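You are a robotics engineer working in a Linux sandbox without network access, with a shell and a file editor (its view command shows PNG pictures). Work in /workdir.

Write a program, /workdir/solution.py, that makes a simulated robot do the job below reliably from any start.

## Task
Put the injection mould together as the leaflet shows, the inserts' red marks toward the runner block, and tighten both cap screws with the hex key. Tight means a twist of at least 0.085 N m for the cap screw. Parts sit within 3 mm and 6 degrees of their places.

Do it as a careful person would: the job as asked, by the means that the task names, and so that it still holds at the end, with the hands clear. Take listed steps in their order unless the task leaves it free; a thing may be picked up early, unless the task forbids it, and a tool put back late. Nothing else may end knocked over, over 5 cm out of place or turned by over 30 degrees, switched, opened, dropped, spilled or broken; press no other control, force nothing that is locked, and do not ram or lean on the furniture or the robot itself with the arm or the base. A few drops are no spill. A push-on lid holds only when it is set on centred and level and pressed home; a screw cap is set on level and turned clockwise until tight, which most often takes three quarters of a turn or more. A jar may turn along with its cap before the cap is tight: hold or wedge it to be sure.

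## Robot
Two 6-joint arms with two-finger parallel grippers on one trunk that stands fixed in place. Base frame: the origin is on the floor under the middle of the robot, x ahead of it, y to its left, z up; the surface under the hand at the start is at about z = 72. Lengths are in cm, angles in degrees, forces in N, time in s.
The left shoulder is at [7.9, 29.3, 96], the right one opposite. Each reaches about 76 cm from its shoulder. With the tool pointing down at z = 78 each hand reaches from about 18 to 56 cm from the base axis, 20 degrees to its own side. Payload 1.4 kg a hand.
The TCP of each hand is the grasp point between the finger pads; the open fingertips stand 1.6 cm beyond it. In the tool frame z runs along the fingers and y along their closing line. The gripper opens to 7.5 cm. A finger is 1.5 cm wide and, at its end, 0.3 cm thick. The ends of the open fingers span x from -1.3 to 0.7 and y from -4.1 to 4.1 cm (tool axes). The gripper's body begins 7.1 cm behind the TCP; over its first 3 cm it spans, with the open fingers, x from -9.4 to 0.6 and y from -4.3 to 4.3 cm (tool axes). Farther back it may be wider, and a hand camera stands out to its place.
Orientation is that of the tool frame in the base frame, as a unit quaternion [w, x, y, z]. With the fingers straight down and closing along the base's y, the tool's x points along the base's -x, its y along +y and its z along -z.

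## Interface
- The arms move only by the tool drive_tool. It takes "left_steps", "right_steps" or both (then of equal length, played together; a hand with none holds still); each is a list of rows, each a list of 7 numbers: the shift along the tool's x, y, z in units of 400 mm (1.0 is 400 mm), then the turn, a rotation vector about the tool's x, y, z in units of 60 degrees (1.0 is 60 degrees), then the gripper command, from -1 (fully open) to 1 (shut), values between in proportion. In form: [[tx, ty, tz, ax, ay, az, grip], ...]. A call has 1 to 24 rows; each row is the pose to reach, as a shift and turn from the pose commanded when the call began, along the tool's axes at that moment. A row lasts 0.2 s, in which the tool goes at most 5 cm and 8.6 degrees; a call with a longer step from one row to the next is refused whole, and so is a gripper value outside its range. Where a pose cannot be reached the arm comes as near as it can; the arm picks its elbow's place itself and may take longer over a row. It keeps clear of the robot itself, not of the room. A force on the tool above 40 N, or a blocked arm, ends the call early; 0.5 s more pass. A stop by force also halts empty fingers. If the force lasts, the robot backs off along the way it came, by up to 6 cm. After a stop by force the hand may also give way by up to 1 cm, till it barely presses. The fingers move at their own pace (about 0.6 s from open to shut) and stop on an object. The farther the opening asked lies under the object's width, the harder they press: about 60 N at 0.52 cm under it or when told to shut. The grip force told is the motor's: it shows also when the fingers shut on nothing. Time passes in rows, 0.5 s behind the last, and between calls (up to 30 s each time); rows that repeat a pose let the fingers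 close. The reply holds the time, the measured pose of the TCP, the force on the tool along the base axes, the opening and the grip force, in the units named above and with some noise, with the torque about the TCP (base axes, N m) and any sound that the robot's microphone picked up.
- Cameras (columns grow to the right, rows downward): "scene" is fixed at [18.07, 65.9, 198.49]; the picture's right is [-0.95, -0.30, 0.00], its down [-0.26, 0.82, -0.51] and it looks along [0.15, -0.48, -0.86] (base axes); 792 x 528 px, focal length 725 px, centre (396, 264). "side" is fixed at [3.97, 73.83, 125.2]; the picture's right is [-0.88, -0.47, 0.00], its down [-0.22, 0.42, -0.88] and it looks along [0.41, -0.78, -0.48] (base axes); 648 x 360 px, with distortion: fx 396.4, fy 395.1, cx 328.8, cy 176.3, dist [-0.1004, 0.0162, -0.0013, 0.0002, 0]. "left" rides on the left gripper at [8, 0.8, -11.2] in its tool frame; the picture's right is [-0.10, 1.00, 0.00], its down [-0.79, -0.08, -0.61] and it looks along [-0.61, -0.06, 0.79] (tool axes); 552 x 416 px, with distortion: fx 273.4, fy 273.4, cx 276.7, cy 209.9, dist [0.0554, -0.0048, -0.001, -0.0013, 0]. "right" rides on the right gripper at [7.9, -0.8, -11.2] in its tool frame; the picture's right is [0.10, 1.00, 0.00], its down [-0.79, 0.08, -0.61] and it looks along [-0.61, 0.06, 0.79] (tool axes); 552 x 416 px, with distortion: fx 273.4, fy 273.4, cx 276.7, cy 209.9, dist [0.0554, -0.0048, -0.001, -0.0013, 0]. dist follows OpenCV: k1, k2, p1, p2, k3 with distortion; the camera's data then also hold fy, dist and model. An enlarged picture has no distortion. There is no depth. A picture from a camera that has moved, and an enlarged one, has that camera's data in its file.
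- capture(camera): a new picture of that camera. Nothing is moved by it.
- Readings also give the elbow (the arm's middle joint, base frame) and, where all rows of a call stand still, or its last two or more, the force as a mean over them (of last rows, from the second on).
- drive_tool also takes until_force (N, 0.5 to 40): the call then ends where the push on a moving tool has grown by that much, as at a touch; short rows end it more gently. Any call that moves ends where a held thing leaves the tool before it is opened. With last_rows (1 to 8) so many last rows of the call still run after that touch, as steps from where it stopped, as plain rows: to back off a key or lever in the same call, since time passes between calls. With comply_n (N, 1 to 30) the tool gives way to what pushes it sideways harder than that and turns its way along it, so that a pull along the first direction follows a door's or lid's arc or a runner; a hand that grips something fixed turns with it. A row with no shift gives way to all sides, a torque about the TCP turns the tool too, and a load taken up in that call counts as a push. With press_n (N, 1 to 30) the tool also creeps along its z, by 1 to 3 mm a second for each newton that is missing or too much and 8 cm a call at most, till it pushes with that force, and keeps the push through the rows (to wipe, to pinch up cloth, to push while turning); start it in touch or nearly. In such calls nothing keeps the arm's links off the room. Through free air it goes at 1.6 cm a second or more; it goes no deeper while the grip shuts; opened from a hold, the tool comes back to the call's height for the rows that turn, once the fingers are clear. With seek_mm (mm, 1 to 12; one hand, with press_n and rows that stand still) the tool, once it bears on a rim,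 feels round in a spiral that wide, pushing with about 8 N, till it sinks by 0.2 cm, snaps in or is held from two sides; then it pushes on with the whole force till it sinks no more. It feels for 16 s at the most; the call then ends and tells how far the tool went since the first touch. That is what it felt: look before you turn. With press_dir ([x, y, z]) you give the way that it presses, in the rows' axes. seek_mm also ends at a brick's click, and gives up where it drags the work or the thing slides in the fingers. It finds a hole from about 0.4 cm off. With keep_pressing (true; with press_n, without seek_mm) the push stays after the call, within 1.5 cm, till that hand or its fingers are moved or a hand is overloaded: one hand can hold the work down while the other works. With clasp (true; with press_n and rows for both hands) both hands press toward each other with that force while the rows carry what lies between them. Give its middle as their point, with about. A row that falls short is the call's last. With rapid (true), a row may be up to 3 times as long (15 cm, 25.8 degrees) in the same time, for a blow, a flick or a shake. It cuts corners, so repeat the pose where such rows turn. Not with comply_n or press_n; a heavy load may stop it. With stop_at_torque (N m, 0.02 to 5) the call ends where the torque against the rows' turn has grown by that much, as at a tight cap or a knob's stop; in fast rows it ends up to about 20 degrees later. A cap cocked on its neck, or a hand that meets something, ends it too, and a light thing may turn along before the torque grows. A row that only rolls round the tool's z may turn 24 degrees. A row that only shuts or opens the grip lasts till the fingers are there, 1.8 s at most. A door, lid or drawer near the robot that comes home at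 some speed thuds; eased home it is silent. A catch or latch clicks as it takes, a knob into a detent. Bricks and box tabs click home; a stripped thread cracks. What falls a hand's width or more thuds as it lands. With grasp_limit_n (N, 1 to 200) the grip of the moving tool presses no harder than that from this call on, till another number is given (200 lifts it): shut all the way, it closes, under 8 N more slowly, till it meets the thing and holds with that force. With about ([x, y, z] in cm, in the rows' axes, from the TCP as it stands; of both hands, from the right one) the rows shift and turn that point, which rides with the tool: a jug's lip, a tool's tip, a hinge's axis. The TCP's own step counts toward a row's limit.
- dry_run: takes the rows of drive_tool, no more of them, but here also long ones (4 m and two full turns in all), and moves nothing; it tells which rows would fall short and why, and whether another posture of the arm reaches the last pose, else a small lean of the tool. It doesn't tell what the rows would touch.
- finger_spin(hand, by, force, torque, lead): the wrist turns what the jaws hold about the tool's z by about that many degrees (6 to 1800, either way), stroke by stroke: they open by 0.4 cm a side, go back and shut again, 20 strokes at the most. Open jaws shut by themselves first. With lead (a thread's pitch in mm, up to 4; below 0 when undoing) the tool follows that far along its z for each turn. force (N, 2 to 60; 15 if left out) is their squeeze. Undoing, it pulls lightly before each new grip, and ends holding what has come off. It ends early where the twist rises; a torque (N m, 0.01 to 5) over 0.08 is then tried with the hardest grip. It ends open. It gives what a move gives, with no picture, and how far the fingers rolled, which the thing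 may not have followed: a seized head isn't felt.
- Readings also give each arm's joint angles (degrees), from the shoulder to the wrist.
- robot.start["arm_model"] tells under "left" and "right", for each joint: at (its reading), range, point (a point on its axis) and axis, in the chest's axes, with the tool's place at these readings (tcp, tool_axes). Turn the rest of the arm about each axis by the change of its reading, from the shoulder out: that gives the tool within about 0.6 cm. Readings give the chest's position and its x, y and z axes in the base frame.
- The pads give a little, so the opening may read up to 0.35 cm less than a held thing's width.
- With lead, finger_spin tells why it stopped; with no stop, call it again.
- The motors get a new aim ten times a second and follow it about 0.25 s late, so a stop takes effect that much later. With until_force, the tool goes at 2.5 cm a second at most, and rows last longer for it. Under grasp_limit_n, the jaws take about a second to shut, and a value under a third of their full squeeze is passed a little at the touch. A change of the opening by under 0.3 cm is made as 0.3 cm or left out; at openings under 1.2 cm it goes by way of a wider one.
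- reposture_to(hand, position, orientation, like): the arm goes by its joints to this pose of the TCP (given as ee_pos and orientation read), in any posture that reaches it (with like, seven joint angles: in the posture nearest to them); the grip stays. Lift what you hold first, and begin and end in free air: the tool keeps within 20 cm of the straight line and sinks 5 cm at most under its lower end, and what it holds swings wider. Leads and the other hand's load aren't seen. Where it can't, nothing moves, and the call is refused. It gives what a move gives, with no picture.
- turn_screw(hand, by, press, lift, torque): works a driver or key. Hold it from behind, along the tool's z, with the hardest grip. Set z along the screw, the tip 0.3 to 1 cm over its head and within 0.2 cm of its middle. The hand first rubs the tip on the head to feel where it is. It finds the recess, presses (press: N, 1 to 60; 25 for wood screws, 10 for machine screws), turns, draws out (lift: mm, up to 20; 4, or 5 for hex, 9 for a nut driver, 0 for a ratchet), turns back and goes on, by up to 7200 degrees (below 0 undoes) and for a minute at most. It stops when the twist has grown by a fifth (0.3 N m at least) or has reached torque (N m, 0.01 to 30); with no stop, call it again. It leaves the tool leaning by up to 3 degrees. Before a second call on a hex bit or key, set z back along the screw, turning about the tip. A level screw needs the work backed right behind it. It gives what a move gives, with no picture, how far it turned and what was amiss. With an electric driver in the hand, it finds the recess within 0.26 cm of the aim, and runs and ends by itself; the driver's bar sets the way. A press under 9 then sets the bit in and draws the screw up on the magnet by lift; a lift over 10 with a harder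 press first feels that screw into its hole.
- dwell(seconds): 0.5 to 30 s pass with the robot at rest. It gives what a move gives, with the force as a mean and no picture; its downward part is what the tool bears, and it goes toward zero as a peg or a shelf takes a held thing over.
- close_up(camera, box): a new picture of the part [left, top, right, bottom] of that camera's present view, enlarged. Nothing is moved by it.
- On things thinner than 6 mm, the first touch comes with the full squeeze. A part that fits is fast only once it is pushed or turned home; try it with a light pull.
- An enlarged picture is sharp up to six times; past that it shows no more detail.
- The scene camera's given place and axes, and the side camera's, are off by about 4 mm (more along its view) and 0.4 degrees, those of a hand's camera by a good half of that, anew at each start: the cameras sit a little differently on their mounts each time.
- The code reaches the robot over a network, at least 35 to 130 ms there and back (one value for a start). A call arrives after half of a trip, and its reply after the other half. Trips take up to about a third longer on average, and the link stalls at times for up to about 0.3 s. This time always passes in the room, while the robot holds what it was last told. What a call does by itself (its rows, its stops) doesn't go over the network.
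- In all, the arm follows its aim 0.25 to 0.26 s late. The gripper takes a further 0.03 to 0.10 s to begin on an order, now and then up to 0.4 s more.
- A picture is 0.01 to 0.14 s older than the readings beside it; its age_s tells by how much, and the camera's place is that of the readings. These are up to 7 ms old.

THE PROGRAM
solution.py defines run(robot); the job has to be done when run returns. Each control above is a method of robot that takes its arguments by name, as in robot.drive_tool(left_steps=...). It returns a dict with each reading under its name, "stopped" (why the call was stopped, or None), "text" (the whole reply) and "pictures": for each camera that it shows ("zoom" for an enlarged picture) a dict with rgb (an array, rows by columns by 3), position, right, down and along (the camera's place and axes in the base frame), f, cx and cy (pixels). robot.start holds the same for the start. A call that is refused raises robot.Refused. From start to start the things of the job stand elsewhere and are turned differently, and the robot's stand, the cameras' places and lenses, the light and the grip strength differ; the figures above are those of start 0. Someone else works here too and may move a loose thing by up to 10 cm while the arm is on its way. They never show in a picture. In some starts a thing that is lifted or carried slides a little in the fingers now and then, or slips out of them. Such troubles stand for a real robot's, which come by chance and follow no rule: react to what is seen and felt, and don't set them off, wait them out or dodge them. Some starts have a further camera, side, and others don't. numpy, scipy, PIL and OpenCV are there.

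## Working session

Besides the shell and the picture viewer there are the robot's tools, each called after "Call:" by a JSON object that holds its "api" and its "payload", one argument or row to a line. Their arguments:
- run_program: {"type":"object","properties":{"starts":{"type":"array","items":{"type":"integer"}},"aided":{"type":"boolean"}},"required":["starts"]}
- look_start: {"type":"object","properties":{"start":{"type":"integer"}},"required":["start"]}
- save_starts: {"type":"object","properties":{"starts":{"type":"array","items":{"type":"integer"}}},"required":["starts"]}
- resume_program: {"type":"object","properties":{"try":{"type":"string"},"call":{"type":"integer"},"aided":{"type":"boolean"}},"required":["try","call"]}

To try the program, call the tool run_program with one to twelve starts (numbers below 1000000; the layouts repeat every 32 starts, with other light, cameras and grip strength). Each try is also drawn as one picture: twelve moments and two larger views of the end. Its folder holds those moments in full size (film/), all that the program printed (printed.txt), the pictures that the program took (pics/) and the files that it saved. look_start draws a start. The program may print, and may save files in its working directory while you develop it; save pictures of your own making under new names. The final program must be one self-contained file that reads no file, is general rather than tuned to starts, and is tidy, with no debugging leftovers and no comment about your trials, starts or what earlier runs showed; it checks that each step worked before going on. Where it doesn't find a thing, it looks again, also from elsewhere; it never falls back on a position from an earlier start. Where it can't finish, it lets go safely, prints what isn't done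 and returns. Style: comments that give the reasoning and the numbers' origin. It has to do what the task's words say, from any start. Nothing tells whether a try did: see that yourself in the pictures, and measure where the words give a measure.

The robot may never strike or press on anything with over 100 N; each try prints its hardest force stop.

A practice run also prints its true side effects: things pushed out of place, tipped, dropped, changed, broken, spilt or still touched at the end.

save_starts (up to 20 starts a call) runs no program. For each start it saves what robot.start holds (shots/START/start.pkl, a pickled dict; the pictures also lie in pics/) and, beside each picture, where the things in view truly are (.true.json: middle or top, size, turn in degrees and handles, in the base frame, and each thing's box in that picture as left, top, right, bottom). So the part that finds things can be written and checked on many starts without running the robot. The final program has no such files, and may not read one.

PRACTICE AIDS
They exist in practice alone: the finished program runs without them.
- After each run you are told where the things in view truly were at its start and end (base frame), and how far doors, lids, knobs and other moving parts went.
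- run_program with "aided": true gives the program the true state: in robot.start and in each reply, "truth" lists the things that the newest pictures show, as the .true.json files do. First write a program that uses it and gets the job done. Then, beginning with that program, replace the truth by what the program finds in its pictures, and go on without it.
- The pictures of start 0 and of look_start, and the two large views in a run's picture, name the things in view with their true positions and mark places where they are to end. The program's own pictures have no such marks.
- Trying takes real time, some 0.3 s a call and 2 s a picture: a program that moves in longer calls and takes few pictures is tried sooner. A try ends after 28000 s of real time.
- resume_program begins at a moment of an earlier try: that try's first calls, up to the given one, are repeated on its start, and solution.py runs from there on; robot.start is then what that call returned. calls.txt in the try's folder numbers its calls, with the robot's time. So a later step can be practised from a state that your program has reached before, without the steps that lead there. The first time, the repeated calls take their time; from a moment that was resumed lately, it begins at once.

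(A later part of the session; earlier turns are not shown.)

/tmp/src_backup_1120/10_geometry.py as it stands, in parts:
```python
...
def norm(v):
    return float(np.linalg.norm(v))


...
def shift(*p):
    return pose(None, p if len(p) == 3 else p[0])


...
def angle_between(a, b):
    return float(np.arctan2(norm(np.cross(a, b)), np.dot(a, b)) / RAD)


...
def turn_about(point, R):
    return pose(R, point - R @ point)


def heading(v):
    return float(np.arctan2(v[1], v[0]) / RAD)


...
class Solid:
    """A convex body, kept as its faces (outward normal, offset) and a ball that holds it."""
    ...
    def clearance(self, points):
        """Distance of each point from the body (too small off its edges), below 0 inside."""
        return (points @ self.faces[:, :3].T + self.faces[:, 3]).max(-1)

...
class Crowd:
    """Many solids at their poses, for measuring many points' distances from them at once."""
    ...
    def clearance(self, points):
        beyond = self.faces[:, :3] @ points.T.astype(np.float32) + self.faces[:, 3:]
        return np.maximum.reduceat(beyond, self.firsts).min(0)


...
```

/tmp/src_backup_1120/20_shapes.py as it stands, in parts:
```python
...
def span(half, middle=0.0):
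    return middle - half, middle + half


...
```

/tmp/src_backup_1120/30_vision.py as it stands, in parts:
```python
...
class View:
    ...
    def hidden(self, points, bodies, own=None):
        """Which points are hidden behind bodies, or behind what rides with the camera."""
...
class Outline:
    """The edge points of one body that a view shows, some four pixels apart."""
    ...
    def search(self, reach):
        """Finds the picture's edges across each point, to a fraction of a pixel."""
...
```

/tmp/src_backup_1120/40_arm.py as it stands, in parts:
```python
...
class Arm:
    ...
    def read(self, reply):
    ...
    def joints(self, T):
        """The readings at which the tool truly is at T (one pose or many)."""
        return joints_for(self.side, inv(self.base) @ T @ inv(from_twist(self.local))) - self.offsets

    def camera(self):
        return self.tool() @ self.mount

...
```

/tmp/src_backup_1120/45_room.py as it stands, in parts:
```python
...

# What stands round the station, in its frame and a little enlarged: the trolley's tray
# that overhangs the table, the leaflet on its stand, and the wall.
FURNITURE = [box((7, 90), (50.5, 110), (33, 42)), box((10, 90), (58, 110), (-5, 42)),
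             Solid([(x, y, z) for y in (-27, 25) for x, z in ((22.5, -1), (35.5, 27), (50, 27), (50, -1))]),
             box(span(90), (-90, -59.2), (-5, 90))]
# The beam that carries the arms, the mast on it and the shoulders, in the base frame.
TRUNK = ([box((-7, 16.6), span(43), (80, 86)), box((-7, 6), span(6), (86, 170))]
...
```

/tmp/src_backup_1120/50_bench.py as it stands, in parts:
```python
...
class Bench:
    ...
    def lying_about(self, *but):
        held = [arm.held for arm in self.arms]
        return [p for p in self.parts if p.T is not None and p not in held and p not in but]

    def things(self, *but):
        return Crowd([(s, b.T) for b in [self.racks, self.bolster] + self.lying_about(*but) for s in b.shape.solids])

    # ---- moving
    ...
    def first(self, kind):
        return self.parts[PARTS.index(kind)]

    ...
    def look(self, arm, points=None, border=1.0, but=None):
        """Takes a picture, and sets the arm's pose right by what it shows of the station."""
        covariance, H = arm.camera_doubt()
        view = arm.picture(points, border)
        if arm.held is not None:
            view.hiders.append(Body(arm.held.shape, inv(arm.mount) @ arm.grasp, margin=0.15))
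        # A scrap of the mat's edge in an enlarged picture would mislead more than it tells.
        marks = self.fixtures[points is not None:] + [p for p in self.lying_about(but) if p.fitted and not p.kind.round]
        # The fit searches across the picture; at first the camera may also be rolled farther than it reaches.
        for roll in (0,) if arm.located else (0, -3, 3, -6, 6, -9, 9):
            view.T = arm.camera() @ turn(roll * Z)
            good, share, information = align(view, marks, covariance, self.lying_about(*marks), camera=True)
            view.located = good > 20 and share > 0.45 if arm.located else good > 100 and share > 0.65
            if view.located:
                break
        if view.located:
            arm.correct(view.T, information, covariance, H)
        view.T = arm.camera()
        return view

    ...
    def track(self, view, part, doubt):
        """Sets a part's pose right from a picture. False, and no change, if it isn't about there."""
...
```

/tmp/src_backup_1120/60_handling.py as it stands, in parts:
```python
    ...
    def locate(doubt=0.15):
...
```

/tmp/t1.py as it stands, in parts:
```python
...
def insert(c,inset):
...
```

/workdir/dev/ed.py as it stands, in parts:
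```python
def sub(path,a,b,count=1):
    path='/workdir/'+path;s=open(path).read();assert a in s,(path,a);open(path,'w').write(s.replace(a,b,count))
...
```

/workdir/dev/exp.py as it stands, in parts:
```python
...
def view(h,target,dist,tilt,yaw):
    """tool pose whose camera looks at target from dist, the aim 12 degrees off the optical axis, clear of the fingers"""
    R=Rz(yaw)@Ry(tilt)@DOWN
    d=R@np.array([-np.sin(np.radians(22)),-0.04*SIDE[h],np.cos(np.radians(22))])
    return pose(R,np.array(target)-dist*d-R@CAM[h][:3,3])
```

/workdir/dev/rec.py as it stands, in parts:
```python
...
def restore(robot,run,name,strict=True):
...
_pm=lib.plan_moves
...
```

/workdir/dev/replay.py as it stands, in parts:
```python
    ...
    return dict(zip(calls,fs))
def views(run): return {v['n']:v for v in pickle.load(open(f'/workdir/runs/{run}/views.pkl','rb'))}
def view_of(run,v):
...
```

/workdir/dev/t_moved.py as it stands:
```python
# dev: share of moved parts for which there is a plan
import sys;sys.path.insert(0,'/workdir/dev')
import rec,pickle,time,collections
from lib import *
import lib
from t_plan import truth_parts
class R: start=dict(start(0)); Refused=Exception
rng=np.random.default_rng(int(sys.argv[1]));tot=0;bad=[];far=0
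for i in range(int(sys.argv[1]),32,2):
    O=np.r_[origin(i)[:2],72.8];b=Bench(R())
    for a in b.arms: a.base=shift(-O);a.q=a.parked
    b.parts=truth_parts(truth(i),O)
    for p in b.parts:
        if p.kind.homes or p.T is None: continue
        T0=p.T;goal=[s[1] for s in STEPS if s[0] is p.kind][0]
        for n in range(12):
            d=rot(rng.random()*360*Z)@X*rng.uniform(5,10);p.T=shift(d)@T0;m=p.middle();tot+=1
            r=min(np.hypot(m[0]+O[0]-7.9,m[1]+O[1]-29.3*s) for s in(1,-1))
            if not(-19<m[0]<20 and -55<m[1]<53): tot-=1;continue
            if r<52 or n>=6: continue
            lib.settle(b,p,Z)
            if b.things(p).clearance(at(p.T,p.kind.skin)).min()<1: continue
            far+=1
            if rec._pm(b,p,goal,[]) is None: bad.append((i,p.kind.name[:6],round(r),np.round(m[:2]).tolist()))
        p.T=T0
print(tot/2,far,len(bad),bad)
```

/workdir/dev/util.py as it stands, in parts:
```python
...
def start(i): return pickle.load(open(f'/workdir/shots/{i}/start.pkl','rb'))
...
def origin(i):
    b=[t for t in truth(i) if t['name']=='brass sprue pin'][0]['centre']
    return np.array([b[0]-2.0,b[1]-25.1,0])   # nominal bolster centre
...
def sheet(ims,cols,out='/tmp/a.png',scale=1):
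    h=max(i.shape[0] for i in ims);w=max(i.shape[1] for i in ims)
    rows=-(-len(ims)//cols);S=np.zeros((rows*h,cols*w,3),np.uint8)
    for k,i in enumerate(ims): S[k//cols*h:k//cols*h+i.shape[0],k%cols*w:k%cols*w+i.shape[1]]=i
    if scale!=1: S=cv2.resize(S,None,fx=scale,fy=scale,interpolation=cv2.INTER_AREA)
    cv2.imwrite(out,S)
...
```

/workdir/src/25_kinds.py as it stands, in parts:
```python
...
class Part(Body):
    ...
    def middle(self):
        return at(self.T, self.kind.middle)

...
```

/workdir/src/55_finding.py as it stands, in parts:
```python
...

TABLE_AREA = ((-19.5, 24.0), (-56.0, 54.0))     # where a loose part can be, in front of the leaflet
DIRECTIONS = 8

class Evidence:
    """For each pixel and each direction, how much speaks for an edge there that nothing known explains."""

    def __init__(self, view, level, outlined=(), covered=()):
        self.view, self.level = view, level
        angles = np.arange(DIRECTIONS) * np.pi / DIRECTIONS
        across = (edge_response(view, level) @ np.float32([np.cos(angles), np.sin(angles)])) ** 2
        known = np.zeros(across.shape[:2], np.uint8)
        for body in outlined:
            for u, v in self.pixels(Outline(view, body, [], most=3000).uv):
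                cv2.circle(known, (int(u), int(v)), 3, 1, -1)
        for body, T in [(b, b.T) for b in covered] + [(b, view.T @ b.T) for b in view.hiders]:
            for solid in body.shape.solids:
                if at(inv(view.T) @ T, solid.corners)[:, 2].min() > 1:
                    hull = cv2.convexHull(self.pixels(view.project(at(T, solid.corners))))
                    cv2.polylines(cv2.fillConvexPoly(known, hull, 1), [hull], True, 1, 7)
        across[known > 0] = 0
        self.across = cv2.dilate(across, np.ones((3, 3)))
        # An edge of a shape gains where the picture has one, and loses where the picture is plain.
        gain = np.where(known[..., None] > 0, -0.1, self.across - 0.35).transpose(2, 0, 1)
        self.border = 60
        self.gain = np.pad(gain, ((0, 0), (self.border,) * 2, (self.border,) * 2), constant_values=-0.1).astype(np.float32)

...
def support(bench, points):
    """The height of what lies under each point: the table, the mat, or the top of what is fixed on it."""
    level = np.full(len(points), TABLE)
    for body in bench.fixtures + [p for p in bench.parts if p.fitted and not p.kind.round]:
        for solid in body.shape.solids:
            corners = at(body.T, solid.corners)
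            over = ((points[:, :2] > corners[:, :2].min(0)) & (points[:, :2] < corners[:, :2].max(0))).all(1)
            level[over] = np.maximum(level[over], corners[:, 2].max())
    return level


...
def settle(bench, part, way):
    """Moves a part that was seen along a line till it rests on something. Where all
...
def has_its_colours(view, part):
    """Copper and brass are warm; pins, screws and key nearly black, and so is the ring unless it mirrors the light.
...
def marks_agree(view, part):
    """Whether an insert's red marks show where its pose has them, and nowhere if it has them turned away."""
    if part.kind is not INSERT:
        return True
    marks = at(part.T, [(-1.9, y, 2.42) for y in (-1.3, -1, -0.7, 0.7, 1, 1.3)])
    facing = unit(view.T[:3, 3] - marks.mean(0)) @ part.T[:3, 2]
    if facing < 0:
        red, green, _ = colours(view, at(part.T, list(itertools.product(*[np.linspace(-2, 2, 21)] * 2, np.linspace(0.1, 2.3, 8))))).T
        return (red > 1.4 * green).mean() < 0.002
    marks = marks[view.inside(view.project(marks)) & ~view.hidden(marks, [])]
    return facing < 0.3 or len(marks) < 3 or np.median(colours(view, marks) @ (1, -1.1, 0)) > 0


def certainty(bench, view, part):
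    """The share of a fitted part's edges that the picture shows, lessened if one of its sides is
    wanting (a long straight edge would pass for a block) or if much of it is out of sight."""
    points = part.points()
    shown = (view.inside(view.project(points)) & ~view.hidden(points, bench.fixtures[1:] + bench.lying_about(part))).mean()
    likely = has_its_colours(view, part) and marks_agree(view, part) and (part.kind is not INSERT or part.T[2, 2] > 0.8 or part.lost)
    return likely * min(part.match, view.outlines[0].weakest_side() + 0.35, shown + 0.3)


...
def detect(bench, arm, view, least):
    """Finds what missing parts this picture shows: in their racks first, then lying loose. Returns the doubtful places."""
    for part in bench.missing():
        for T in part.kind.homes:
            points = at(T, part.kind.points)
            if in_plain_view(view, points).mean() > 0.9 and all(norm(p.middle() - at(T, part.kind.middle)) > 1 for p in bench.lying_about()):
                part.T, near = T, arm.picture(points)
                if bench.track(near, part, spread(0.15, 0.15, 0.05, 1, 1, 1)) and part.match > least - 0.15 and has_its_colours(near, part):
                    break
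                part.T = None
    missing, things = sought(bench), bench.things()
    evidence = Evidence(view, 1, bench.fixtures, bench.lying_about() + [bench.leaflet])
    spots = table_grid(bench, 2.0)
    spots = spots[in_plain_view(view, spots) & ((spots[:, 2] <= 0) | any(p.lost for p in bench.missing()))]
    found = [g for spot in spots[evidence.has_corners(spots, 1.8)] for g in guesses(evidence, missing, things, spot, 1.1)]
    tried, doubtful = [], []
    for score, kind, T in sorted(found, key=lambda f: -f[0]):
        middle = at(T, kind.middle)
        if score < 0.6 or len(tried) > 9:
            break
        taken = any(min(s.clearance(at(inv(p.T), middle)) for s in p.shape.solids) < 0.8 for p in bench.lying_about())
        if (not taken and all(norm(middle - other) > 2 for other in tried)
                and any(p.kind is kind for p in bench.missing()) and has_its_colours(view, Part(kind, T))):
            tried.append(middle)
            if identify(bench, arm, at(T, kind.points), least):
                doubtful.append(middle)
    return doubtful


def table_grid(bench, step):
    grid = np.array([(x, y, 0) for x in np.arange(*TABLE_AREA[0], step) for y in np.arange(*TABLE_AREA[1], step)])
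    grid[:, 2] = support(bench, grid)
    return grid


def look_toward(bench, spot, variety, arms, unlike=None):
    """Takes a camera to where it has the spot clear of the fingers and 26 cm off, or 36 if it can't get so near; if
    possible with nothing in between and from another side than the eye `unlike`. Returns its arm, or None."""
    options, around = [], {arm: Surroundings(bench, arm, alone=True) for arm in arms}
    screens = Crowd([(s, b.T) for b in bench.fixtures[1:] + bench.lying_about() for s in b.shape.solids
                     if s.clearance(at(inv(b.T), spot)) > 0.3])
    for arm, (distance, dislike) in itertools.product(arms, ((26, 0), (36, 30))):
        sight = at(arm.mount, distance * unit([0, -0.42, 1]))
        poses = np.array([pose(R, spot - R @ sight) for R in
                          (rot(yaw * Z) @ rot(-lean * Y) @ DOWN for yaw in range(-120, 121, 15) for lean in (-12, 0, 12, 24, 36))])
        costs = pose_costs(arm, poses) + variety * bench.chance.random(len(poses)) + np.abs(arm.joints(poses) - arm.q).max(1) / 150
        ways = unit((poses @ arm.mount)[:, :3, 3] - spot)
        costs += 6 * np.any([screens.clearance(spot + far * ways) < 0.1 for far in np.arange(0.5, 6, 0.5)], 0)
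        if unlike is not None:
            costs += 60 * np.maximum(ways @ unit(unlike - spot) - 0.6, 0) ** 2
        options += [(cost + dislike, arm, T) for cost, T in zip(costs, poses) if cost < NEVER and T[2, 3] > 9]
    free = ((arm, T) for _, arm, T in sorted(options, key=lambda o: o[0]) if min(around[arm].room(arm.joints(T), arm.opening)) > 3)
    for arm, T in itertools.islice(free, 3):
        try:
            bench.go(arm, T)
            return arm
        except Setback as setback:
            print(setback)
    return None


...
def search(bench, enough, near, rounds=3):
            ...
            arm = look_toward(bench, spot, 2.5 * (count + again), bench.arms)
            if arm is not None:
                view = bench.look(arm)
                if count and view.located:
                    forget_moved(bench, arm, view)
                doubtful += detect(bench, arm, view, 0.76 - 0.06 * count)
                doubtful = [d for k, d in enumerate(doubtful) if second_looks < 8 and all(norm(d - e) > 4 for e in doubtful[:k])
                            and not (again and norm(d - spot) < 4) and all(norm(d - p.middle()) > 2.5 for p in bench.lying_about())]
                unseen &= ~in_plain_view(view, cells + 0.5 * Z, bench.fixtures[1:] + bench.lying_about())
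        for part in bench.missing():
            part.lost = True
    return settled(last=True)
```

View /tmp/a.png

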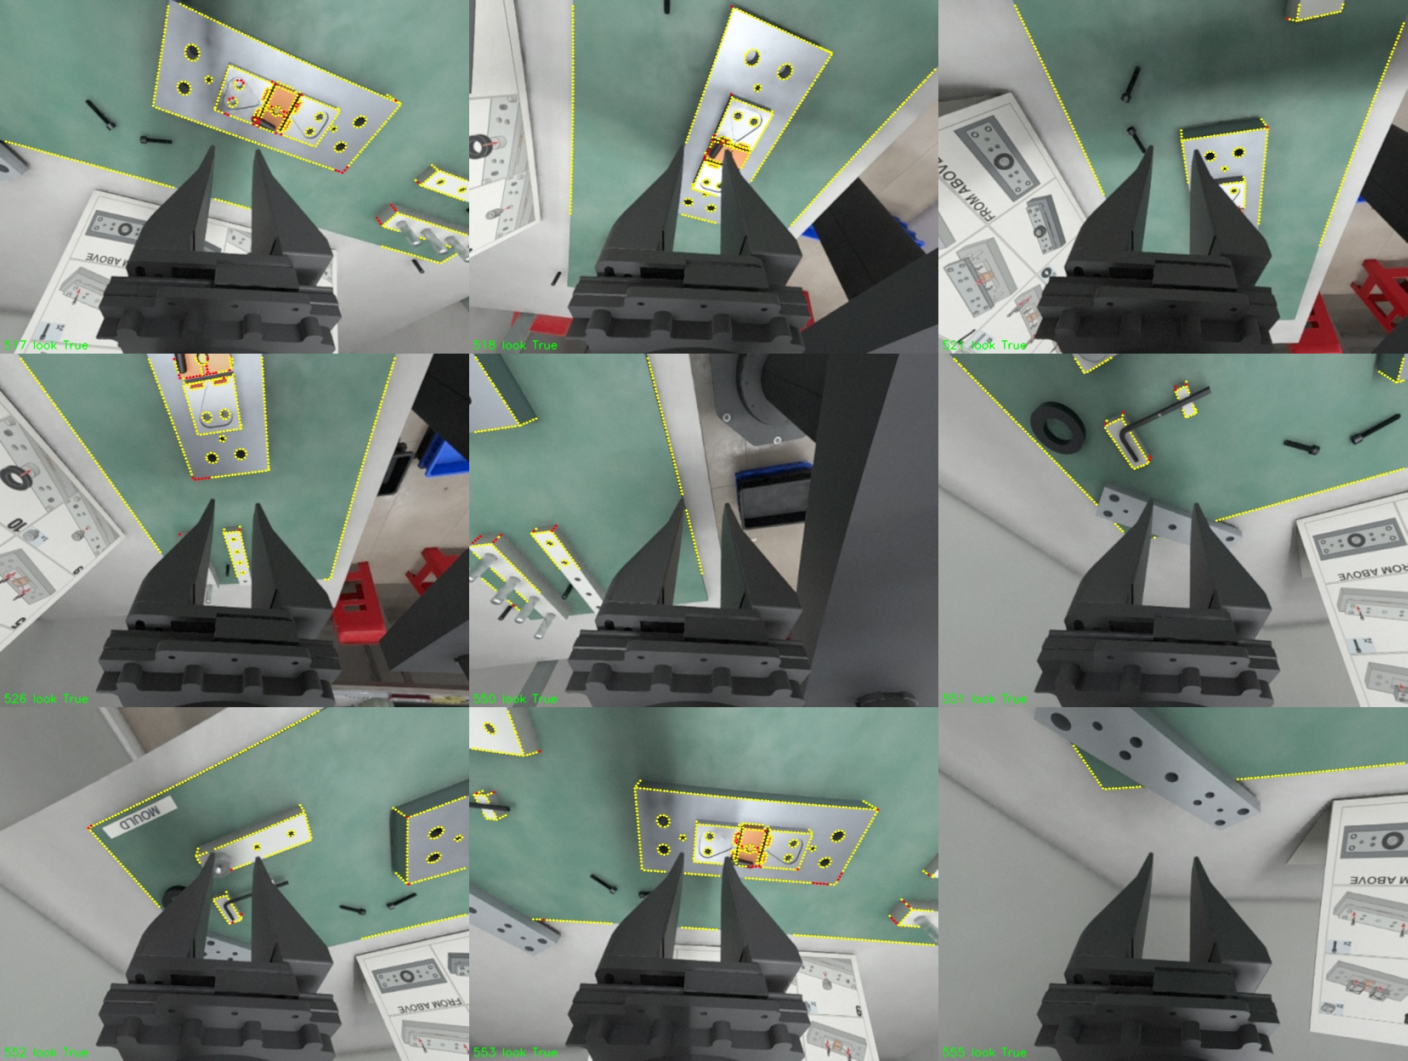

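```bash
cd /workdir; ./p - <<'E'
import glob,re,sys;sys.path.insert(0,'/workdir/dev')
import numpy as np
from lib import origin
for f in sorted(glob.glob('runs/04[0-8]_start*/log.txt')):
    L=open(f).read().split('\n');s=int(f.split('start')[1].split('/')[0]);O=origin(s%32)
    for i,l in enumerate(L):
        m=re.match(r"PRINT the (.*) isn't where it was",l)
        if not m: continue
        nm=m.group(1);g=lambda x:np.array(list(map(float,re.search(r'\[([^\]]*)\]',x).group(1).split())))
        j=i
        while j>0 and not L[j].startswith('> take'): j-=1
        before=[];j-=1
        while L[j].startswith('PLAN'): before.append(g(L[j]));j-=1
        k=i
        while k<len(L) and not L[k].startswith('PLAN'): k+=1
        after=[]
        while k<len(L) and L[k].startswith('PLAN '+nm): after.append(g(L[k]));k+=1
        b=[x for x in before if all(np.linalg.norm(x-y)>1.5 for y in after)];a=[x for x in after if all(np.linalg.norm(x-y)>1.5 for y in before)]
        r=lambda p:round(min(np.hypot(p[0]+O[0]-7.9,p[1]+O[1]-29.3*t) for t in(1,-1)))
        if b: print(f[5:17],nm[:8],b[0][:2].round(),r(b[0]),'->',(a[0][:2].round(),r(a[0]),round(np.linalg.norm((a[0]-b[0])[:2]),1)) if a else None)
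E
grep -n "class Outline" -A32 src/30_vision.py; grep -n "def leaflet_shape" -A6 src/20_shapes.py;  grep -n "def mat_shape" -A8 src/20_shapes.py; grep -n "marks_agree\|Evidence(" src/*.py | cut -c1-170
```

```text
040_start18/ cavity i [-9. 25.] 33 -> (array([-6., 32.]), 31, np.float64(8.0))
040_start18/ core pin [13. 24.] 51 -> None
040_start21/ cavity i [-12.  49.] 31 -> (array([-7., 48.]), 36, np.float64(6.0))
040_start5/l cavity i [-9. 20.] 37 -> (array([-11.,  26.]), 38, np.float64(5.6))
041_start11/ runner b [-11.  38.] 28 -> (array([-10.,  32.]), 32, np.float64(6.1))
041_start26/ cavity i [-11.  11.] 38 -> (array([-7., 16.]), 37, np.float64(6.7))
044_start19/ runner b [-13.   3.] 30 -> (array([-12.,  -6.]), 26, np.float64(9.7))
044_start23/ runner b [-13.   3.] 33 -> (array([-10.,  -3.]), 31, np.float64(6.8))
044_start30/ cap scre [-21.   8.] 27 -> (array([-10., -44.]), 40, np.float64(53.2))
046_start0/l runner b [14. 21.] 50 -> (array([ 5., 18.]), 44, np.float64(9.5))
046_start1/l cavity i [-9. 23.] 39 -> (array([-5., 20.]), 40, np.float64(5.8))
046_start27/ cavity i [-15.  20.] 30 -> (array([-7., 16.]), 32, np.float64(8.6))
046_start31/ cavity i [-7. 16.] 40 -> (array([-3., 22.]), 40, np.float64(7.0))
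046_start31/ cap scre [-21.   7.] 26 -> (array([ -9., -16.]), 28, np.float64(25.8))
046_start9/l runner b [-7. 31.] 37 -> (array([-11.,  37.]), 31, np.float64(8.2))
047_start65/ locating [  4. -50.] 61 -> None
047_start69/ cap scre [ -9. -15.] 29 -> (array([-10.,  -8.]), 27, np.float64(6.5))
047_start73/ cavity i [-16.  33.] 28 -> (array([-10.,  25.]), 37, np.float64(9.4))
047_start73/ cap scre [-21.  10.] 32 -> (array([-14., -18.]), 28, np.float64(28.7))
048_start107 cavity i [-13.  50.] 24 -> (array([-4., 53.]), 33, np.float64(9.2))
048_start109 guide pi [10. 29.] 50 -> (array([ 8., 31.]), 48, np.float64(1.9))
048_start111 runner b [19. 38.] 57 -> None
73:class Outline:
74-    """The edge points of one body that a view shows, some four pixels apart."""
75-
76-    def __init__(self, view, body, others, most=450):
77-        self.view, self.body, self.swell = view, body, 0.0
78-        self.edges = body.shape.seen_from(at(inv(body.T), view.T[:3, 3]))
79-        self.locate()
80-        keep = view.inside(self.uv, 3) & (self.local[:, 2] > 1)
81-        self.spacing = spacing = max(4.0, self.length[keep].sum() / (1.5 * most))
82-        travelled = np.floor(np.cumsum(np.where(keep, np.minimum(self.length, spacing), 0)) / spacing)
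83-        keep &= np.diff(travelled, prepend=-1) > 0
84-        self.edges = self.edges[keep]
85-        if len(self.edges):
86-            self.edges = self.edges[~view.hidden(at(body.T, self.edges[:, :3]), [body] + others, body)]
87-        self.locate()
88-        if len(self.edges) and body.shape.black:
89-            behind = view.T[:3, 3] + 100 * view.rays(self.uv + self.normal * (1 + 0.03 * view.scale(body.T[:3, 3])))
90-            self.edges = self.edges[~view.hidden(behind, [body], body)]
91-            self.locate()
92-
93-    def locate(self):
94-        view, E = self.view, self.edges
95-        self.T = inv(view.T) @ self.body.T
96-        self.local = at(self.T, E[:, :3])
97-        self.uv = view.pixels(self.local)
98-        along = (view.pixels(self.local + 0.01 * E[:, 3:6] @ self.T[:3, :3].T) - self.uv) * 100
99-        out = view.pixels(self.local + 0.01 * E[:, 6:9] @ self.T[:3, :3].T) - self.uv
100-        self.length = np.linalg.norm(along, axis=1) * E[:, 10]
101-        self.along = unit(along)
102-        self.normal = np.c_[self.along[:, 1], -self.along[:, 0]]
103-        self.normal *= np.where((self.normal * out).sum(1) < 0, -1, 1)[:, None]
104-        self.origin, self.direction = self.uv, self.normal
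105-
32:def leaflet_shape():
33-    """The foot of the leaflet, in strips. Its pictures of the parts are not to be taken for parts."""
34-    shape = Shape()
35-    shape.solids = [Solid([(x, y + across, z) for across in (0, 13) for x, z in ((22.5, -1), (27, 9), (30, -1))])
36-                    for y in range(-27, 25, 13)]
37-    return shape
38-
26:def mat_shape():
27-    shape = Shape().block(MAT_X, MAT_Y, (TABLE, 0), foot=False)
28-    shape.solids.append(box(span(60), span(90), (TABLE - 5, TABLE)))
29-    return shape
30-
31-
32-def leaflet_shape():
33-    """The foot of the leaflet, in strips. Its pictures of the parts are not to be taken for parts."""
34-    shape = Shape()
src/55_finding.py:85:        evidence, found = Evidence(view, 2), []
src/55_finding.py:192:def marks_agree(view, part):
src/55_finding.py:210:    likely = has_its_colours(view, part) and marks_agree(view, part) and (part.kind is not INSERT or part.T[2, 2] > 0.8 or part.lost)
src/55_finding.py:227:        evidence = Evidence(view, max(1.0, view.scale(middle) / 15), bench.fixtures, bench.lying_about())
src/55_finding.py:268:    evidence = Evidence(view, 1, bench.fixtures, bench.lying_about() + [bench.leaflet])
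src/55_finding.py:330:        evidence = [Evidence(v, max(1.0, v.scale(middle) / 15), bench.fixtures, others) for v in views]
src/60_handling.py:58:    if not marks_agree(locate(0.3), part):
src/60_handling.py:217:    seen = bench.track(view, part, doubt) and marks_agree(view, part)
src/60_handling.py:249:    if not bench.track(view, part, resting_doubt(part, 0.2, 4)) or part.match < 0.65 or not marks_agree(view, part):
```

```bash
cd /workdir; ./p - <<'E'
import sys;sys.path.insert(0,'/workdir/dev')
from ed import *
F='src/55_finding.py'
sub(F,'def marks_agree(view, part):','def marks_agree(bench, view, part):')
sub(F,'~view.hidden(marks, [])]','~view.hidden(marks, bench.screens(part))]')
sub(F,'marks_agree(view, part) and (part.kind','marks_agree(bench, view, part) and (part.kind')
sub(F,'~view.hidden(points, bench.fixtures[1:] + bench.lying_about(part))','~view.hidden(points, bench.screens(part))')
sub(F,'for b in bench.fixtures[1:] + bench.lying_about() for s','for b in bench.screens() for s')
sub(F,'cells + 0.5 * Z, bench.fixtures[1:] + bench.lying_about())','cells + 0.5 * Z, bench.screens())')
H='src/60_handling.py'
sub(H,'marks_agree(locate(0.3), part)','marks_agree(bench, locate(0.3), part)')
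sub(H,'bench.track(view, part, doubt) and marks_agree(view, part)','bench.track(view, part, doubt) and marks_agree(bench, view, part)')
sub(H,'or not marks_agree(view, part)','or not marks_agree(bench, view, part)')
sub(H,'bench.fixtures[1:] + bench.lying_about(part))','bench.screens(part))')
B='src/50_bench.py'
sub(B,'''    def things(self, *but):
        return Crowd([(s, b.T) for b in [self.racks, self.bolster] + self.lying_about(*but) for s in b.shape.solids])
''','''    def screens(self, *but):
        """All that stands on the mat or the table."""
        return [self.racks, self.bolster] + self.lying_about(*but)

    def things(self, *but):
        return Crowd([(s, b.T) for b in self.screens(*but) for s in b.shape.solids])

    def bases(self, *but):
        """What stays in its place and has a flat top: it serves as a mark, and a fallen part can lie on it."""
        return self.fixtures + [p for p in self.lying_about(*but) if p.fitted and not p.kind.round]
''')
sub(B,'marks = self.fixtures[points is not None:] + [p for p in self.lying_about(but) if p.fitted and not p.kind.round]','marks = self.bases(but)[points is not None:]')
sub(F,'for body in bench.fixtures + [p for p in bench.parts if p.fitted and not p.kind.round]:','for body in bench.bases():')
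sub(F,'''    def __init__(self, view, level, outlined=(), covered=()):
        self.view, self.level = view, level
''','''    def __init__(self, view, level, outlined=(), covered=()):
        """Of the outlined bodies the edges are known; of the other covered ones, all that they cover."""
        self.view, self.level = view, level
''')
sub(F,'''Outline(view, body, [], most=3000).uv''','''Outline(view, body, [b for b in outlined if b is not body], most=3000).uv''')
sub(F,'[(b, b.T) for b in covered]','[(b, b.T) for b in covered if b not in outlined]')
sub(F,'/ 15), bench.fixtures, bench.lying_about())','/ 15), bench.bases(), bench.lying_about())')
sub(F,'Evidence(view, 1, bench.fixtures, bench.lying_about()','Evidence(view, 1, bench.bases(), bench.lying_about()')
sub(F,'/ 15), bench.fixtures, others) for v in views]','/ 15), bench.bases(), others) for v in views]')
sub(F,'''        taken = any(min(s.clearance(at(inv(p.T), middle)) for s in p.shape.solids) < 0.8 for p in bench.lying_about())
''','''        taken = any(min(s.clearance(at(inv(p.T), middle)) for s in p.shape.solids) < (0.1 if p.fitted else 0.8) for p in bench.lying_about())
''')
sub(F,'''TABLE_AREA = ((-19.5, 24.0), (-56.0, 54.0))     # where a loose part can be, in front of the leaflet
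''','''TABLE_AREA = ((-19.5, 36.0), (-56.0, 54.0))     # where a loose part can be: from the near edge on, between wall and trolley
FARTHEST = 72                                   # from a shoulder's axis, seen from above; a leaning hand reaches 70
''')
sub(F,'''    grid = np.array([(x, y, 0) for x in np.arange(*TABLE_AREA[0], step) for y in np.arange(*TABLE_AREA[1], step)])
    grid[:, 2] = support(bench, grid)
    return grid
''','''    """Places where a part may lie: not under the leaflet, and not far beyond the hands' reach."""
    grid = np.array([(x, y, 0) for x in np.arange(*TABLE_AREA[0], step) for y in np.arange(*TABLE_AREA[1], step)])
    grid[:, 2] = support(bench, grid)
    far = np.min([np.linalg.norm((grid - arm.shoulder())[:, :2], axis=1) for arm in bench.arms], 0)
    return grid[(far < FARTHEST) & (LEAFLET_STAND.clearance(grid + Z) > -0.7)]
''')
sub(F,'''    likely = has_its_colours(view, part) and marks_agree(bench, view, part) and (part.kind is not INSERT or part.T[2, 2] > 0.8 or part.lost)
''','''    likely = (has_its_colours(view, part) and marks_agree(bench, view, part) and part.middle()[0] > TABLE_AREA[0][0] - 0.7
              and (part.kind is not INSERT or part.T[2, 2] > 0.8 or part.lost))
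''')
sub('src/45_room.py','''# What stands round the station, in its frame and a little enlarged: the trolley's tray
# that overhangs the table, the leaflet on its stand, and the wall.
FURNITURE = [box((7, 90), (50.5, 110), (33, 42)), box((10, 90), (58, 110), (-5, 42)),
             Solid([(x, y, z) for y in (-27, 25) for x, z in ((22.5, -1), (35.5, 27), (50, 27), (50, -1))]),
             box(span(90), (-90, -59.2), (-5, 90))]
''','''# What stands round the station, in its frame and a little enlarged: the leaflet on
# its stand, the trolley with its tray that overhangs the table, and the wall.
LEAFLET_STAND = Solid([(x, y, z) for y in (-27, 25) for x, z in ((22.5, -1), (35.5, 27), (50, 27), (50, -1))])
FURNITURE = [LEAFLET_STAND, box((7, 90), (50.5, 110), (33, 42)), box((10, 90), (58, 110), (-5, 42)), box(span(90), (-90, -59.2), (-5, 90))]
''')
sub('src/40_arm.py','''    def camera(self):
''','''    def shoulder(self):
        return at(self.base, (6, 30 * self.side, 96))

    def camera(self):
''')
sub('dev/t_moved.py',"if not(-19<m[0]<20 and -55<m[1]<53)","if not(-19<m[0] and -55<m[1]<53) or LEAFLET_STAND.clearance(m[None])[0]<3")
E
grep -n "fixtures\[1:\]" src/*.py | cut -c1-140; grep -rn "marks_agree" dev/*.py | cut -c1-100
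cat > /tmp/an8.py <<'E'
import sys;sys.path.insert(0,'/workdir/dev')
import rec,pickle,time
from lib import *
import lib
class R: start=dict(start(0)); Refused=Exception
b=rec.restore(R(),'048_start111','1');p=b.first(RUNNER);print(p.middle(),heading(p.T[:3,0]))
p.T=shift(28.5-p.middle()[0],38.4-p.middle()[1],0)@p.T;lib.settle(b,p,Z)
for a in range(0,90,10):
    T=p.T;p.T=turn_about(p.middle(),rot(a*Z))@T
    m=rec._pm(b,p,STEPS[1][1],[]);print(a,None if m is None else [(round(angle_between(-Z,(x.begin@x.approach)[:3,2])),np.round(x.arm.joints(x.begin@x.approach))) for x in m[:1]]);p.T=T
E
./p /tmp/an8.py; timeout 500 ./p dev/t_moved.py 0 & timeout 500 ./p dev/t_moved.py 1; wait
```

```text
PRINT [19.12 38.33  0.3 ] -106.85748964829148
PRINT 0 [(53, array([-15.,  74.,  55.,  -1.,  23.,  16.]))]
PRINT 10 [(53, array([-17.,  78.,  45.,   9.,  31.,  25.]))]
PRINT 20 [(53, array([-16.,  75.,  51.,   3.,  27.,  21.]))]
PRINT 30 [(53, array([ -3.,  81.,  38.,  14., -33., -32.]))]
PRINT 40 [(53, array([ -8.,  71.,  62.,  -8., -11., -10.]))]
PRINT 50 [(53, array([ -7.,  72.,  59.,  -6., -15., -14.]))]
PRINT 60 [(45, array([-9., 75., 46., 10., -5., -7.]))]
PRINT 70 [(45, array([-11.,  75.,  47.,  10.,   3.,   1.]))]
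PRINT 80 [(45, array([-13.,  76.,  44.,  13.,  12.,  10.]))]
PRINT 848.5 116 7 [(4, 'mould ', 60, [5.0, -53.0]), (20, 'mould ', 58, [20.0, -33.0]), (20, 'mould ', 56, [20.0, -27.0]), (22, 'mould ', 58, [14.0, -44.0]), (22, 'mould ', 57, [14.0, -44.0]), (30, 'mould ', 56, [19.0, -6.0]), (30, 'mould ', 57, [20.0, -7.0])]
PRINT 841.5 167 9 [(5, 'runner', 64, [22.0, 30.0]), (7, 'mould ', 56, [15.0, -46.0]), (7, 'mould ', 56, [17.0, -39.0]), (13, 'cavity', 64, [24.0, 29.0]), (21, 'mould ', 58, [16.0, -27.0]), (21, 'mould ', 57, [12.0, -38.0]), (21, 'locati', 70, [28.0, -31.0]), (21, 'locati', 67, [24.0, -34.0]), (31, 'cavity', 62, [24.0, 32.0])]
```

```bash
cd /workdir; grep -E "^=== STEP" runs/048_start100/log.txt | awk '{printf "%s:%s ", $3, $(NF-2)}'; echo; awk '/=== STEP 12/{f=1} f' runs/048_start100/log.txt | grep -E "^PLAN|^>|PRINT|certainty" | cut -c1-130 | head -20; echo; for s in 109 111 117; do grep -E "CHECKPOINT (1|2|4) " runs/048_start$s/log.txt | tr '\n' ' '; echo; done; grep -n -B3 -A3 "DROP core" runs/048_start109/log.txt | cut -c1-140; awk '/=== STEP 5/{f=1} f' runs/048_start109/log.txt | grep -E "^PLAN|^<|^>" | head -12 | cut -c1-120; ./p - <<'E'
import pickle
V=pickle.load(open('/workdir/runs/048_start109/views.pkl','rb'));print([(v['n'],v['call']) for v in V if v['n'] in(517,518)])
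V=pickle.load(open('/workdir/runs/048_start117/views.pkl','rb'));print([(v['n'],v['call']) for v in V if v['n'] in(856,857)])
E
```

```text
0:0 1:223 2:268 3:1177 4:1275 5:1338 6:1381 7:1412 8:1450 9:1534 10:1612 11:1696 12:2437 
> search
    certainty guide pillar 0.42 match 0.59 [-21.57  16.3   -0.21]
    certainty guide pillar 0.54 match 0.54 [-21.94  21.76  -0.2 ]
    certainty guide pillar 0.44 match 0.57 [ -1.97 -13.08   4.93]
    certainty guide pillar 0.35 match 0.66 [ -1.7  -12.83   4.35]
    certainty guide pillar 0.38 match 0.79 [ -1.73 -12.46   3.46]
    certainty guide pillar 0.35 match 0.72 [  0.2  -11.63   1.17]
    certainty guide pillar 0.35 match 0.63 [  0.51 -11.4    0.56]
    certainty guide pillar 0.45 match 0.66 [-15.09 -35.2    0.59]
    certainty guide pillar 0.47 match 0.77 [-15.09 -37.85   0.59]
    certainty guide pillar 0.61 match 0.80 [-15.09 -37.79   0.6 ]
    certainty guide pillar 0.54 match 0.54 [-14.72 -35.15   0.57]
    certainty guide pillar 0.60 match 0.61 [-20.86  45.17  -0.21]
    certainty guide pillar 0.60 match 0.79 [-15.2  -37.78   0.58]
    certainty guide pillar 0.66 match 0.80 [-15.21 -37.82   0.6 ]
    certainty guide pillar 0.46 match 0.72 [-15.35 -35.11   0.78]
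    certainty guide pillar 0.56 match 0.75 [-15.22 -39.54   0.59]
    certainty guide pillar 0.56 match 0.77 [-15.23 -38.4    0.6 ]
    certainty guide pillar 0.63 match 0.71 [-15.12 -35.21   0.59]
    certainty guide pillar 0.56 match 0.66 [-15.15 -38.49   0.65]

CHECKPOINT 1 call 158 CHECKPOINT 2 call 239 CHECKPOINT 4 call 380 
CHECKPOINT 1 call 268 CHECKPOINT 4 call 1340 
CHECKPOINT 1 call 248 CHECKPOINT 2 call 350 
878-  track #515 core pin True 0.88/169 [-0.07  0.03  0.04  0.22  0.51 -0.07]
879-    follow 5 [-0.05 -2.91 -2.57  5.49 -0.    0.05] err [-0.06  0.14 -0.13 -0.   -0.   -0.05] tip [ 0.05 -0.02 -0.06]
880-  track #516 core pin True 0.81/54 [ 0.03  0.    0.   -0.02 -0.29 -0.  ]
881:DROP core pin row 13 [-1.55 16.52  6.71]
882-PRINT the core pin has slipped out of the fingers
883-> recover core pin
884-    follow 5 [-0.02 -1.99 -4.75  6.75 -0.    0.02] err [ 0.03  0.24 -0.12 -0.15 -0.09 -0.02] tip [ 0.09  0.01 -0.12]
PLAN core pin [-2.38 45.54  0.4 ] [('left', 0, 0, (2.6, 2.6), array([-11.,  20.,   0.]), ''), ('right', 0, 0, (2.6, 2.6)
PLAN core pin [ 4.92 34.8   1.2 ] [('left', 3, 15, (2.6, 2.6), array([-11.,  20.,   0.]), ''), ('right', 0, 0, (2.6, 2.6
PLAN core pin [18.53 39.19  0.4 ] [('left', 4, 30, (2.6, 2.6), array([-11.,  13.,   0.]), ''), ('right', 0, 0, (2.6, 2.6
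PLAN core pin [-1.62 16.51  1.2 ] [('right', 0, 0, (2.6, 2.6), array([ 0.85, -4.3 ,  2.6 ]), '')]
> take core pin
> recover core pin
> search
PLAN core pin [-2.52 45.51  0.43] [('left', 0, 2, (2.6, 2.6), array([-11.,  20.,   0.]), ''), ('right', 0, 0, (2.6, 2.6)
PLAN core pin [ 4.92 34.84  1.24] [('left', 3, 15, (2.6, 2.6), array([-4., 17.,  0.]), ''), ('right', 0, 0, (2.6, 2.6), 
PLAN core pin [18.68 39.23  0.46] [('left', 4, 30, (2.6, 2.6), array([-4., 17.,  0.]), ''), ('right', 0, 0, (2.6, 2.6), 
> take core pin
> lay_down
[(517, 404), (518, 407)]
[(856, 383), (857, 386)]
```

```bash
cd /workdir; awk '/=== STEP 9/{f=1} /=== STEP 12/{f=0} f' runs/048_start100/log.txt | grep -E "^PLAN|^> (take|recover|search|second|lay)|PRINT|STEP|DROP|certainty guide pillar 0.[6-9]" | cut -c1-110 | head -60; echo; awk '/=== STEP 12/{f=1} f' runs/048_start100/log.txt | grep -E "^PLAN|^> (take|recover|search|second|lay)|PRINT|STEP|DROP|certainty guide pillar 0.[7-9]" | cut -c1-110 | head -20
```

```text
=== STEP 9 fitting a guide pillar t 2255.2 call 1534 cpu 153
PLAN guide pillar [ 9.51 25.5   3.19] [('left', 4, 30, (3.0, 3.0), array([-9., 19.,  0.]), ''), ('right', 0, 0
PLAN guide pillar [ 9.53 30.01  3.18] [('left', 3, 15, (3.0, 3.0), array([-9., 19.,  0.]), ''), ('right', 0, 0
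PLAN guide pillar [ 9.5  34.5   3.19] [('left', 3, 15, (3.0, 3.0), array([-9., 19.,  0.]), ''), ('right', 0, 0
PLAN guide pillar [ 9.51 39.02  3.19] [('left', 0, 0, (3.0, 3.0), array([-9., 19.,  0.]), ''), ('right', 0, 0,
> take guide pillar
> lay_down
DROP guide pillar row 8 [ 8.99 25.87  9.03]
PRINT the guide pillar has slipped out of the fingers
> recover guide pillar
    certainty guide pillar 0.98 match 0.98 [ 1.18 21.11  2.66]
    certainty guide pillar 0.75 match 0.75 [ 2.24 20.64  1.39]
    certainty guide pillar 0.62 match 0.72 [ 1.02 21.17  2.29]
> search
> second_look guide pillar
    certainty guide pillar 0.98 match 0.98 [ 1.06 21.15  2.78]
    certainty guide pillar 0.93 match 0.93 [ 1.08 21.17  2.8 ]
PLAN guide pillar [ 1.07 21.15  2.65] [('right', 0, 0, (3.0, 3.0), array([ 1.6, -9. ,  0.6]), '')]
PLAN guide pillar [ 9.53 30.01  3.18] [('left', 3, 15, (3.0, 3.0), array([-9., 19.,  0.]), ''), ('right', 0, 0
PLAN guide pillar [ 9.5  34.5   3.19] [('left', 3, 15, (3.0, 3.0), array([-9., 19.,  0.]), ''), ('right', 0, 0
PLAN guide pillar [ 9.51 39.02  3.19] [('left', 0, 0, (3.0, 3.0), array([-9., 19.,  0.]), ''), ('right', 0, 0,
> take guide pillar
=== STEP 10 fitting a guide pillar t 2351.2 call 1612 cpu 159
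PLAN guide pillar [ 9.53 30.01  3.18] [('left', 4, 30, (3.0, 3.0), array([1.6, 9. , 0.6]), '')]
PLAN guide pillar [ 9.5  34.5   3.19] [('left', 4, 30, (3.0, 3.0), array([1.6, 9. , 0.6]), '')]
PLAN guide pillar [ 9.51 39.02  3.19] [('left', 4, 30, (3.0, 3.0), array([1.6, 9. , 0.6]), '')]
> take guide pillar
PRINT the guide pillar has slipped out of the fingers
> recover guide pillar
> search
PLAN guide pillar [ 9.48 30.05  3.21] [('left', 3, 15, (3.0, 3.0), array([-9., 19.,  0.]), ''), ('right', 0, 0
PLAN guide pillar [ 9.5  34.5   3.19] [('left', 3, 15, (3.0, 3.0), array([-9., 19.,  0.]), ''), ('right', 0, 0
PLAN guide pillar [ 9.51 39.02  3.19] [('left', 0, 0, (3.0, 3.0), array([-9., 19.,  0.]), ''), ('right', 0, 0,
> take guide pillar
> lay_down
PLAN guide pillar [-9.06 19.12  2.8 ] [('right', 0, 0, (3.0, 3.0), array([1.6, 9. , 0.6]), '')]
PLAN guide pillar [ 9.5  34.5   3.19] [('left', 4, 30, (3.0, 3.0), array([1.6, 9. , 0.6]), '')]
PLAN guide pillar [ 9.51 39.02  3.19] [('left', 4, 30, (3.0, 3.0), array([1.6, 9. , 0.6]), '')]
> take guide pillar
=== STEP 11 fitting a guide pillar t 2448.2 call 1696 cpu 163
PLAN guide pillar [ 9.5  34.5   3.19] [('left', 3, 15, (3.0, 3.0), array([-9., 19.,  0.]), ''), ('right', 0, 0
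PLAN guide pillar [ 9.51 39.02  3.19] [('left', 0, 0, (3.0, 3.0), array([-9., 19.,  0.]), ''), ('right', 0, 0,
> take guide pillar
> lay_down
PRINT the guide pillar has slipped out of the fingers
> recover guide pillar
> search
    certainty guide pillar 0.77 match 0.94 [ -4.08 -12.84   4.45]
    certainty guide pillar 0.75 match 1.00 [ -4.37 -13.06   4.99]
    certainty guide pillar 0.83 match 0.90 [ -4.94 -13.23   5.38]
> second_look guide pillar
    certainty guide pillar 0.61 match 0.95 [ -2.24 -11.88   1.93]
    certainty guide pillar 0.61 match 0.96 [ -2.04 -11.66   1.24]
    certainty guide pillar 0.68 match 0.92 [ -2.76 -12.09   2.51]
    certainty guide pillar 0.70 match 0.95 [ -2.19 -11.74   1.47]
    certainty guide pillar 0.72 match 0.89 [ -2.68 -12.02   2.3 ]
    certainty guide pillar 0.65 match 0.77 [-16.14 -32.73   2.63]
    certainty guide pillar 0.66 match 0.70 [-15.05 -37.83   0.61]
> second_look guide pillar
    certainty guide pillar 0.67 match 0.67 [-14.69 -38.42  -0.13]

=== STEP 12 fitting a guide pillar t 3279.4 call 2437 cpu 257
> search
    certainty guide pillar 0.70 match 0.70 [ 6.79 39.42  2.91]
> second_look guide pillar
> second_look guide pillar
    certainty guide pillar 0.81 match 0.81 [-14.97 -31.45   1.58]
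> second_look guide pillar
    certainty guide pillar 0.89 match 0.89 [-15.   -32.04   1.7 ]
    certainty guide pillar 0.77 match 0.77 [-15.02 -31.91   1.68]
PLAN guide pillar [-15.01 -32.04   1.16] [('right', 5, 32, (3.0, 3.0), array([-9., 19.,  0.]), ''), ('right', 
> take guide pillar
PRINT the fingers didn't close on the guide pillar
> recover guide pillar
> search
    log('=== STEP',k,step[0],'t',b.robot.time,'call',b.robot.n,'cpu',round(time.process_time()));step[1]()
PRINT CRASH File "/workdir/dev/rec.py", line 20, in g | assert s.n<s.most,'call limit' | AssertionError: call 
    log('=== STEP',k,step[0],'t',b.robot.time,'call',b.robot.n,'cpu',round(time.process_time()));step[1]()
```

```bash
cd /workdir; cat dev/replay.py | head -50; cat > /tmp/an9.py <<'E'
import sys;sys.path.insert(0,'/workdir/dev')
import pickle,glob,re
from lib import *
from util import sheet
run='048_start100'
V=pickle.load(open(f'/workdir/runs/{run}/views.pkl','rb'));P=np.array([3.9,35.9,.6]);out=[]
for v in V:
    if v['kind'] is None and 1715<v['call']<2437:
        l=at(inv(v['T']),P);uv=np.array([276,210])+273*l[:2]/l[2]
        if l[2]>0 and 10<uv[0]<540 and 10<uv[1]<230 and norm(l)<42: out.append((v['n'],v['call'],uv,round(norm(l))))
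print([(o[0],o[1],o[3]) for o in out]);ims=[]
for n,c,uv,d in out[:12]:
    im=cv2.imread(glob.glob(f'/workdir/runs/{run}/dbg/{n:04d}_*.jpg')[0]);u,v=np.clip(uv,(80,60),(472,356)).astype(int)
    im=cv2.resize(im[v-60:v+60,u-80:u+80],None,fx=2.5,fy=2.5,interpolation=cv2.INTER_CUBIC);cv2.putText(im,str(n),(4,20),0,.6,(0,0,255),2);ims.append(im)
sheet(ims,4,scale=1)
E
./p /tmp/an9.py
```

```text
from lib import *
from util import loadpic
import functools
@functools.lru_cache(None)
def _files(run):
    calls=[int(l.split()[0]) for l in open(f'/workdir/runs/{run}/calls.txt') if 'capture' in l or 'close_up' in l]
    fs=sorted([f for f in glob.glob(f'/workdir/runs/{run}/pics/*.png') if '/000_' not in f],key=lambda f:int(f.split('/')[-1].split('_')[0]))
    return dict(zip(calls,fs))
def views(run): return {v['n']:v for v in pickle.load(open(f'/workdir/runs/{run}/views.pkl','rb'))}
def view_of(run,v):
    w=View(loadpic(_files(run)[v['call']]),v['T']);w.hiders=[Body(hand_shape(round(v['opening'],1)),v['hiders'][0],margin=.12)];return w
fix=[Body(s(),np.eye(4)) for s in (mat_shape,racks_shape,bolster_shape)];fix[0].margin=-.15
KINDS={k.name:k for k in PARTS}
[(1292, 1733, 24), (1340, 1745, 28), (1764, 1950, 23), (1824, 1966, 30), (1836, 1971, 38), (1887, 2015, 36), (2087, 2139, 28), (2156, 2174, 39), (2203, 2235, 30), (2526, 2368, 21)]
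```

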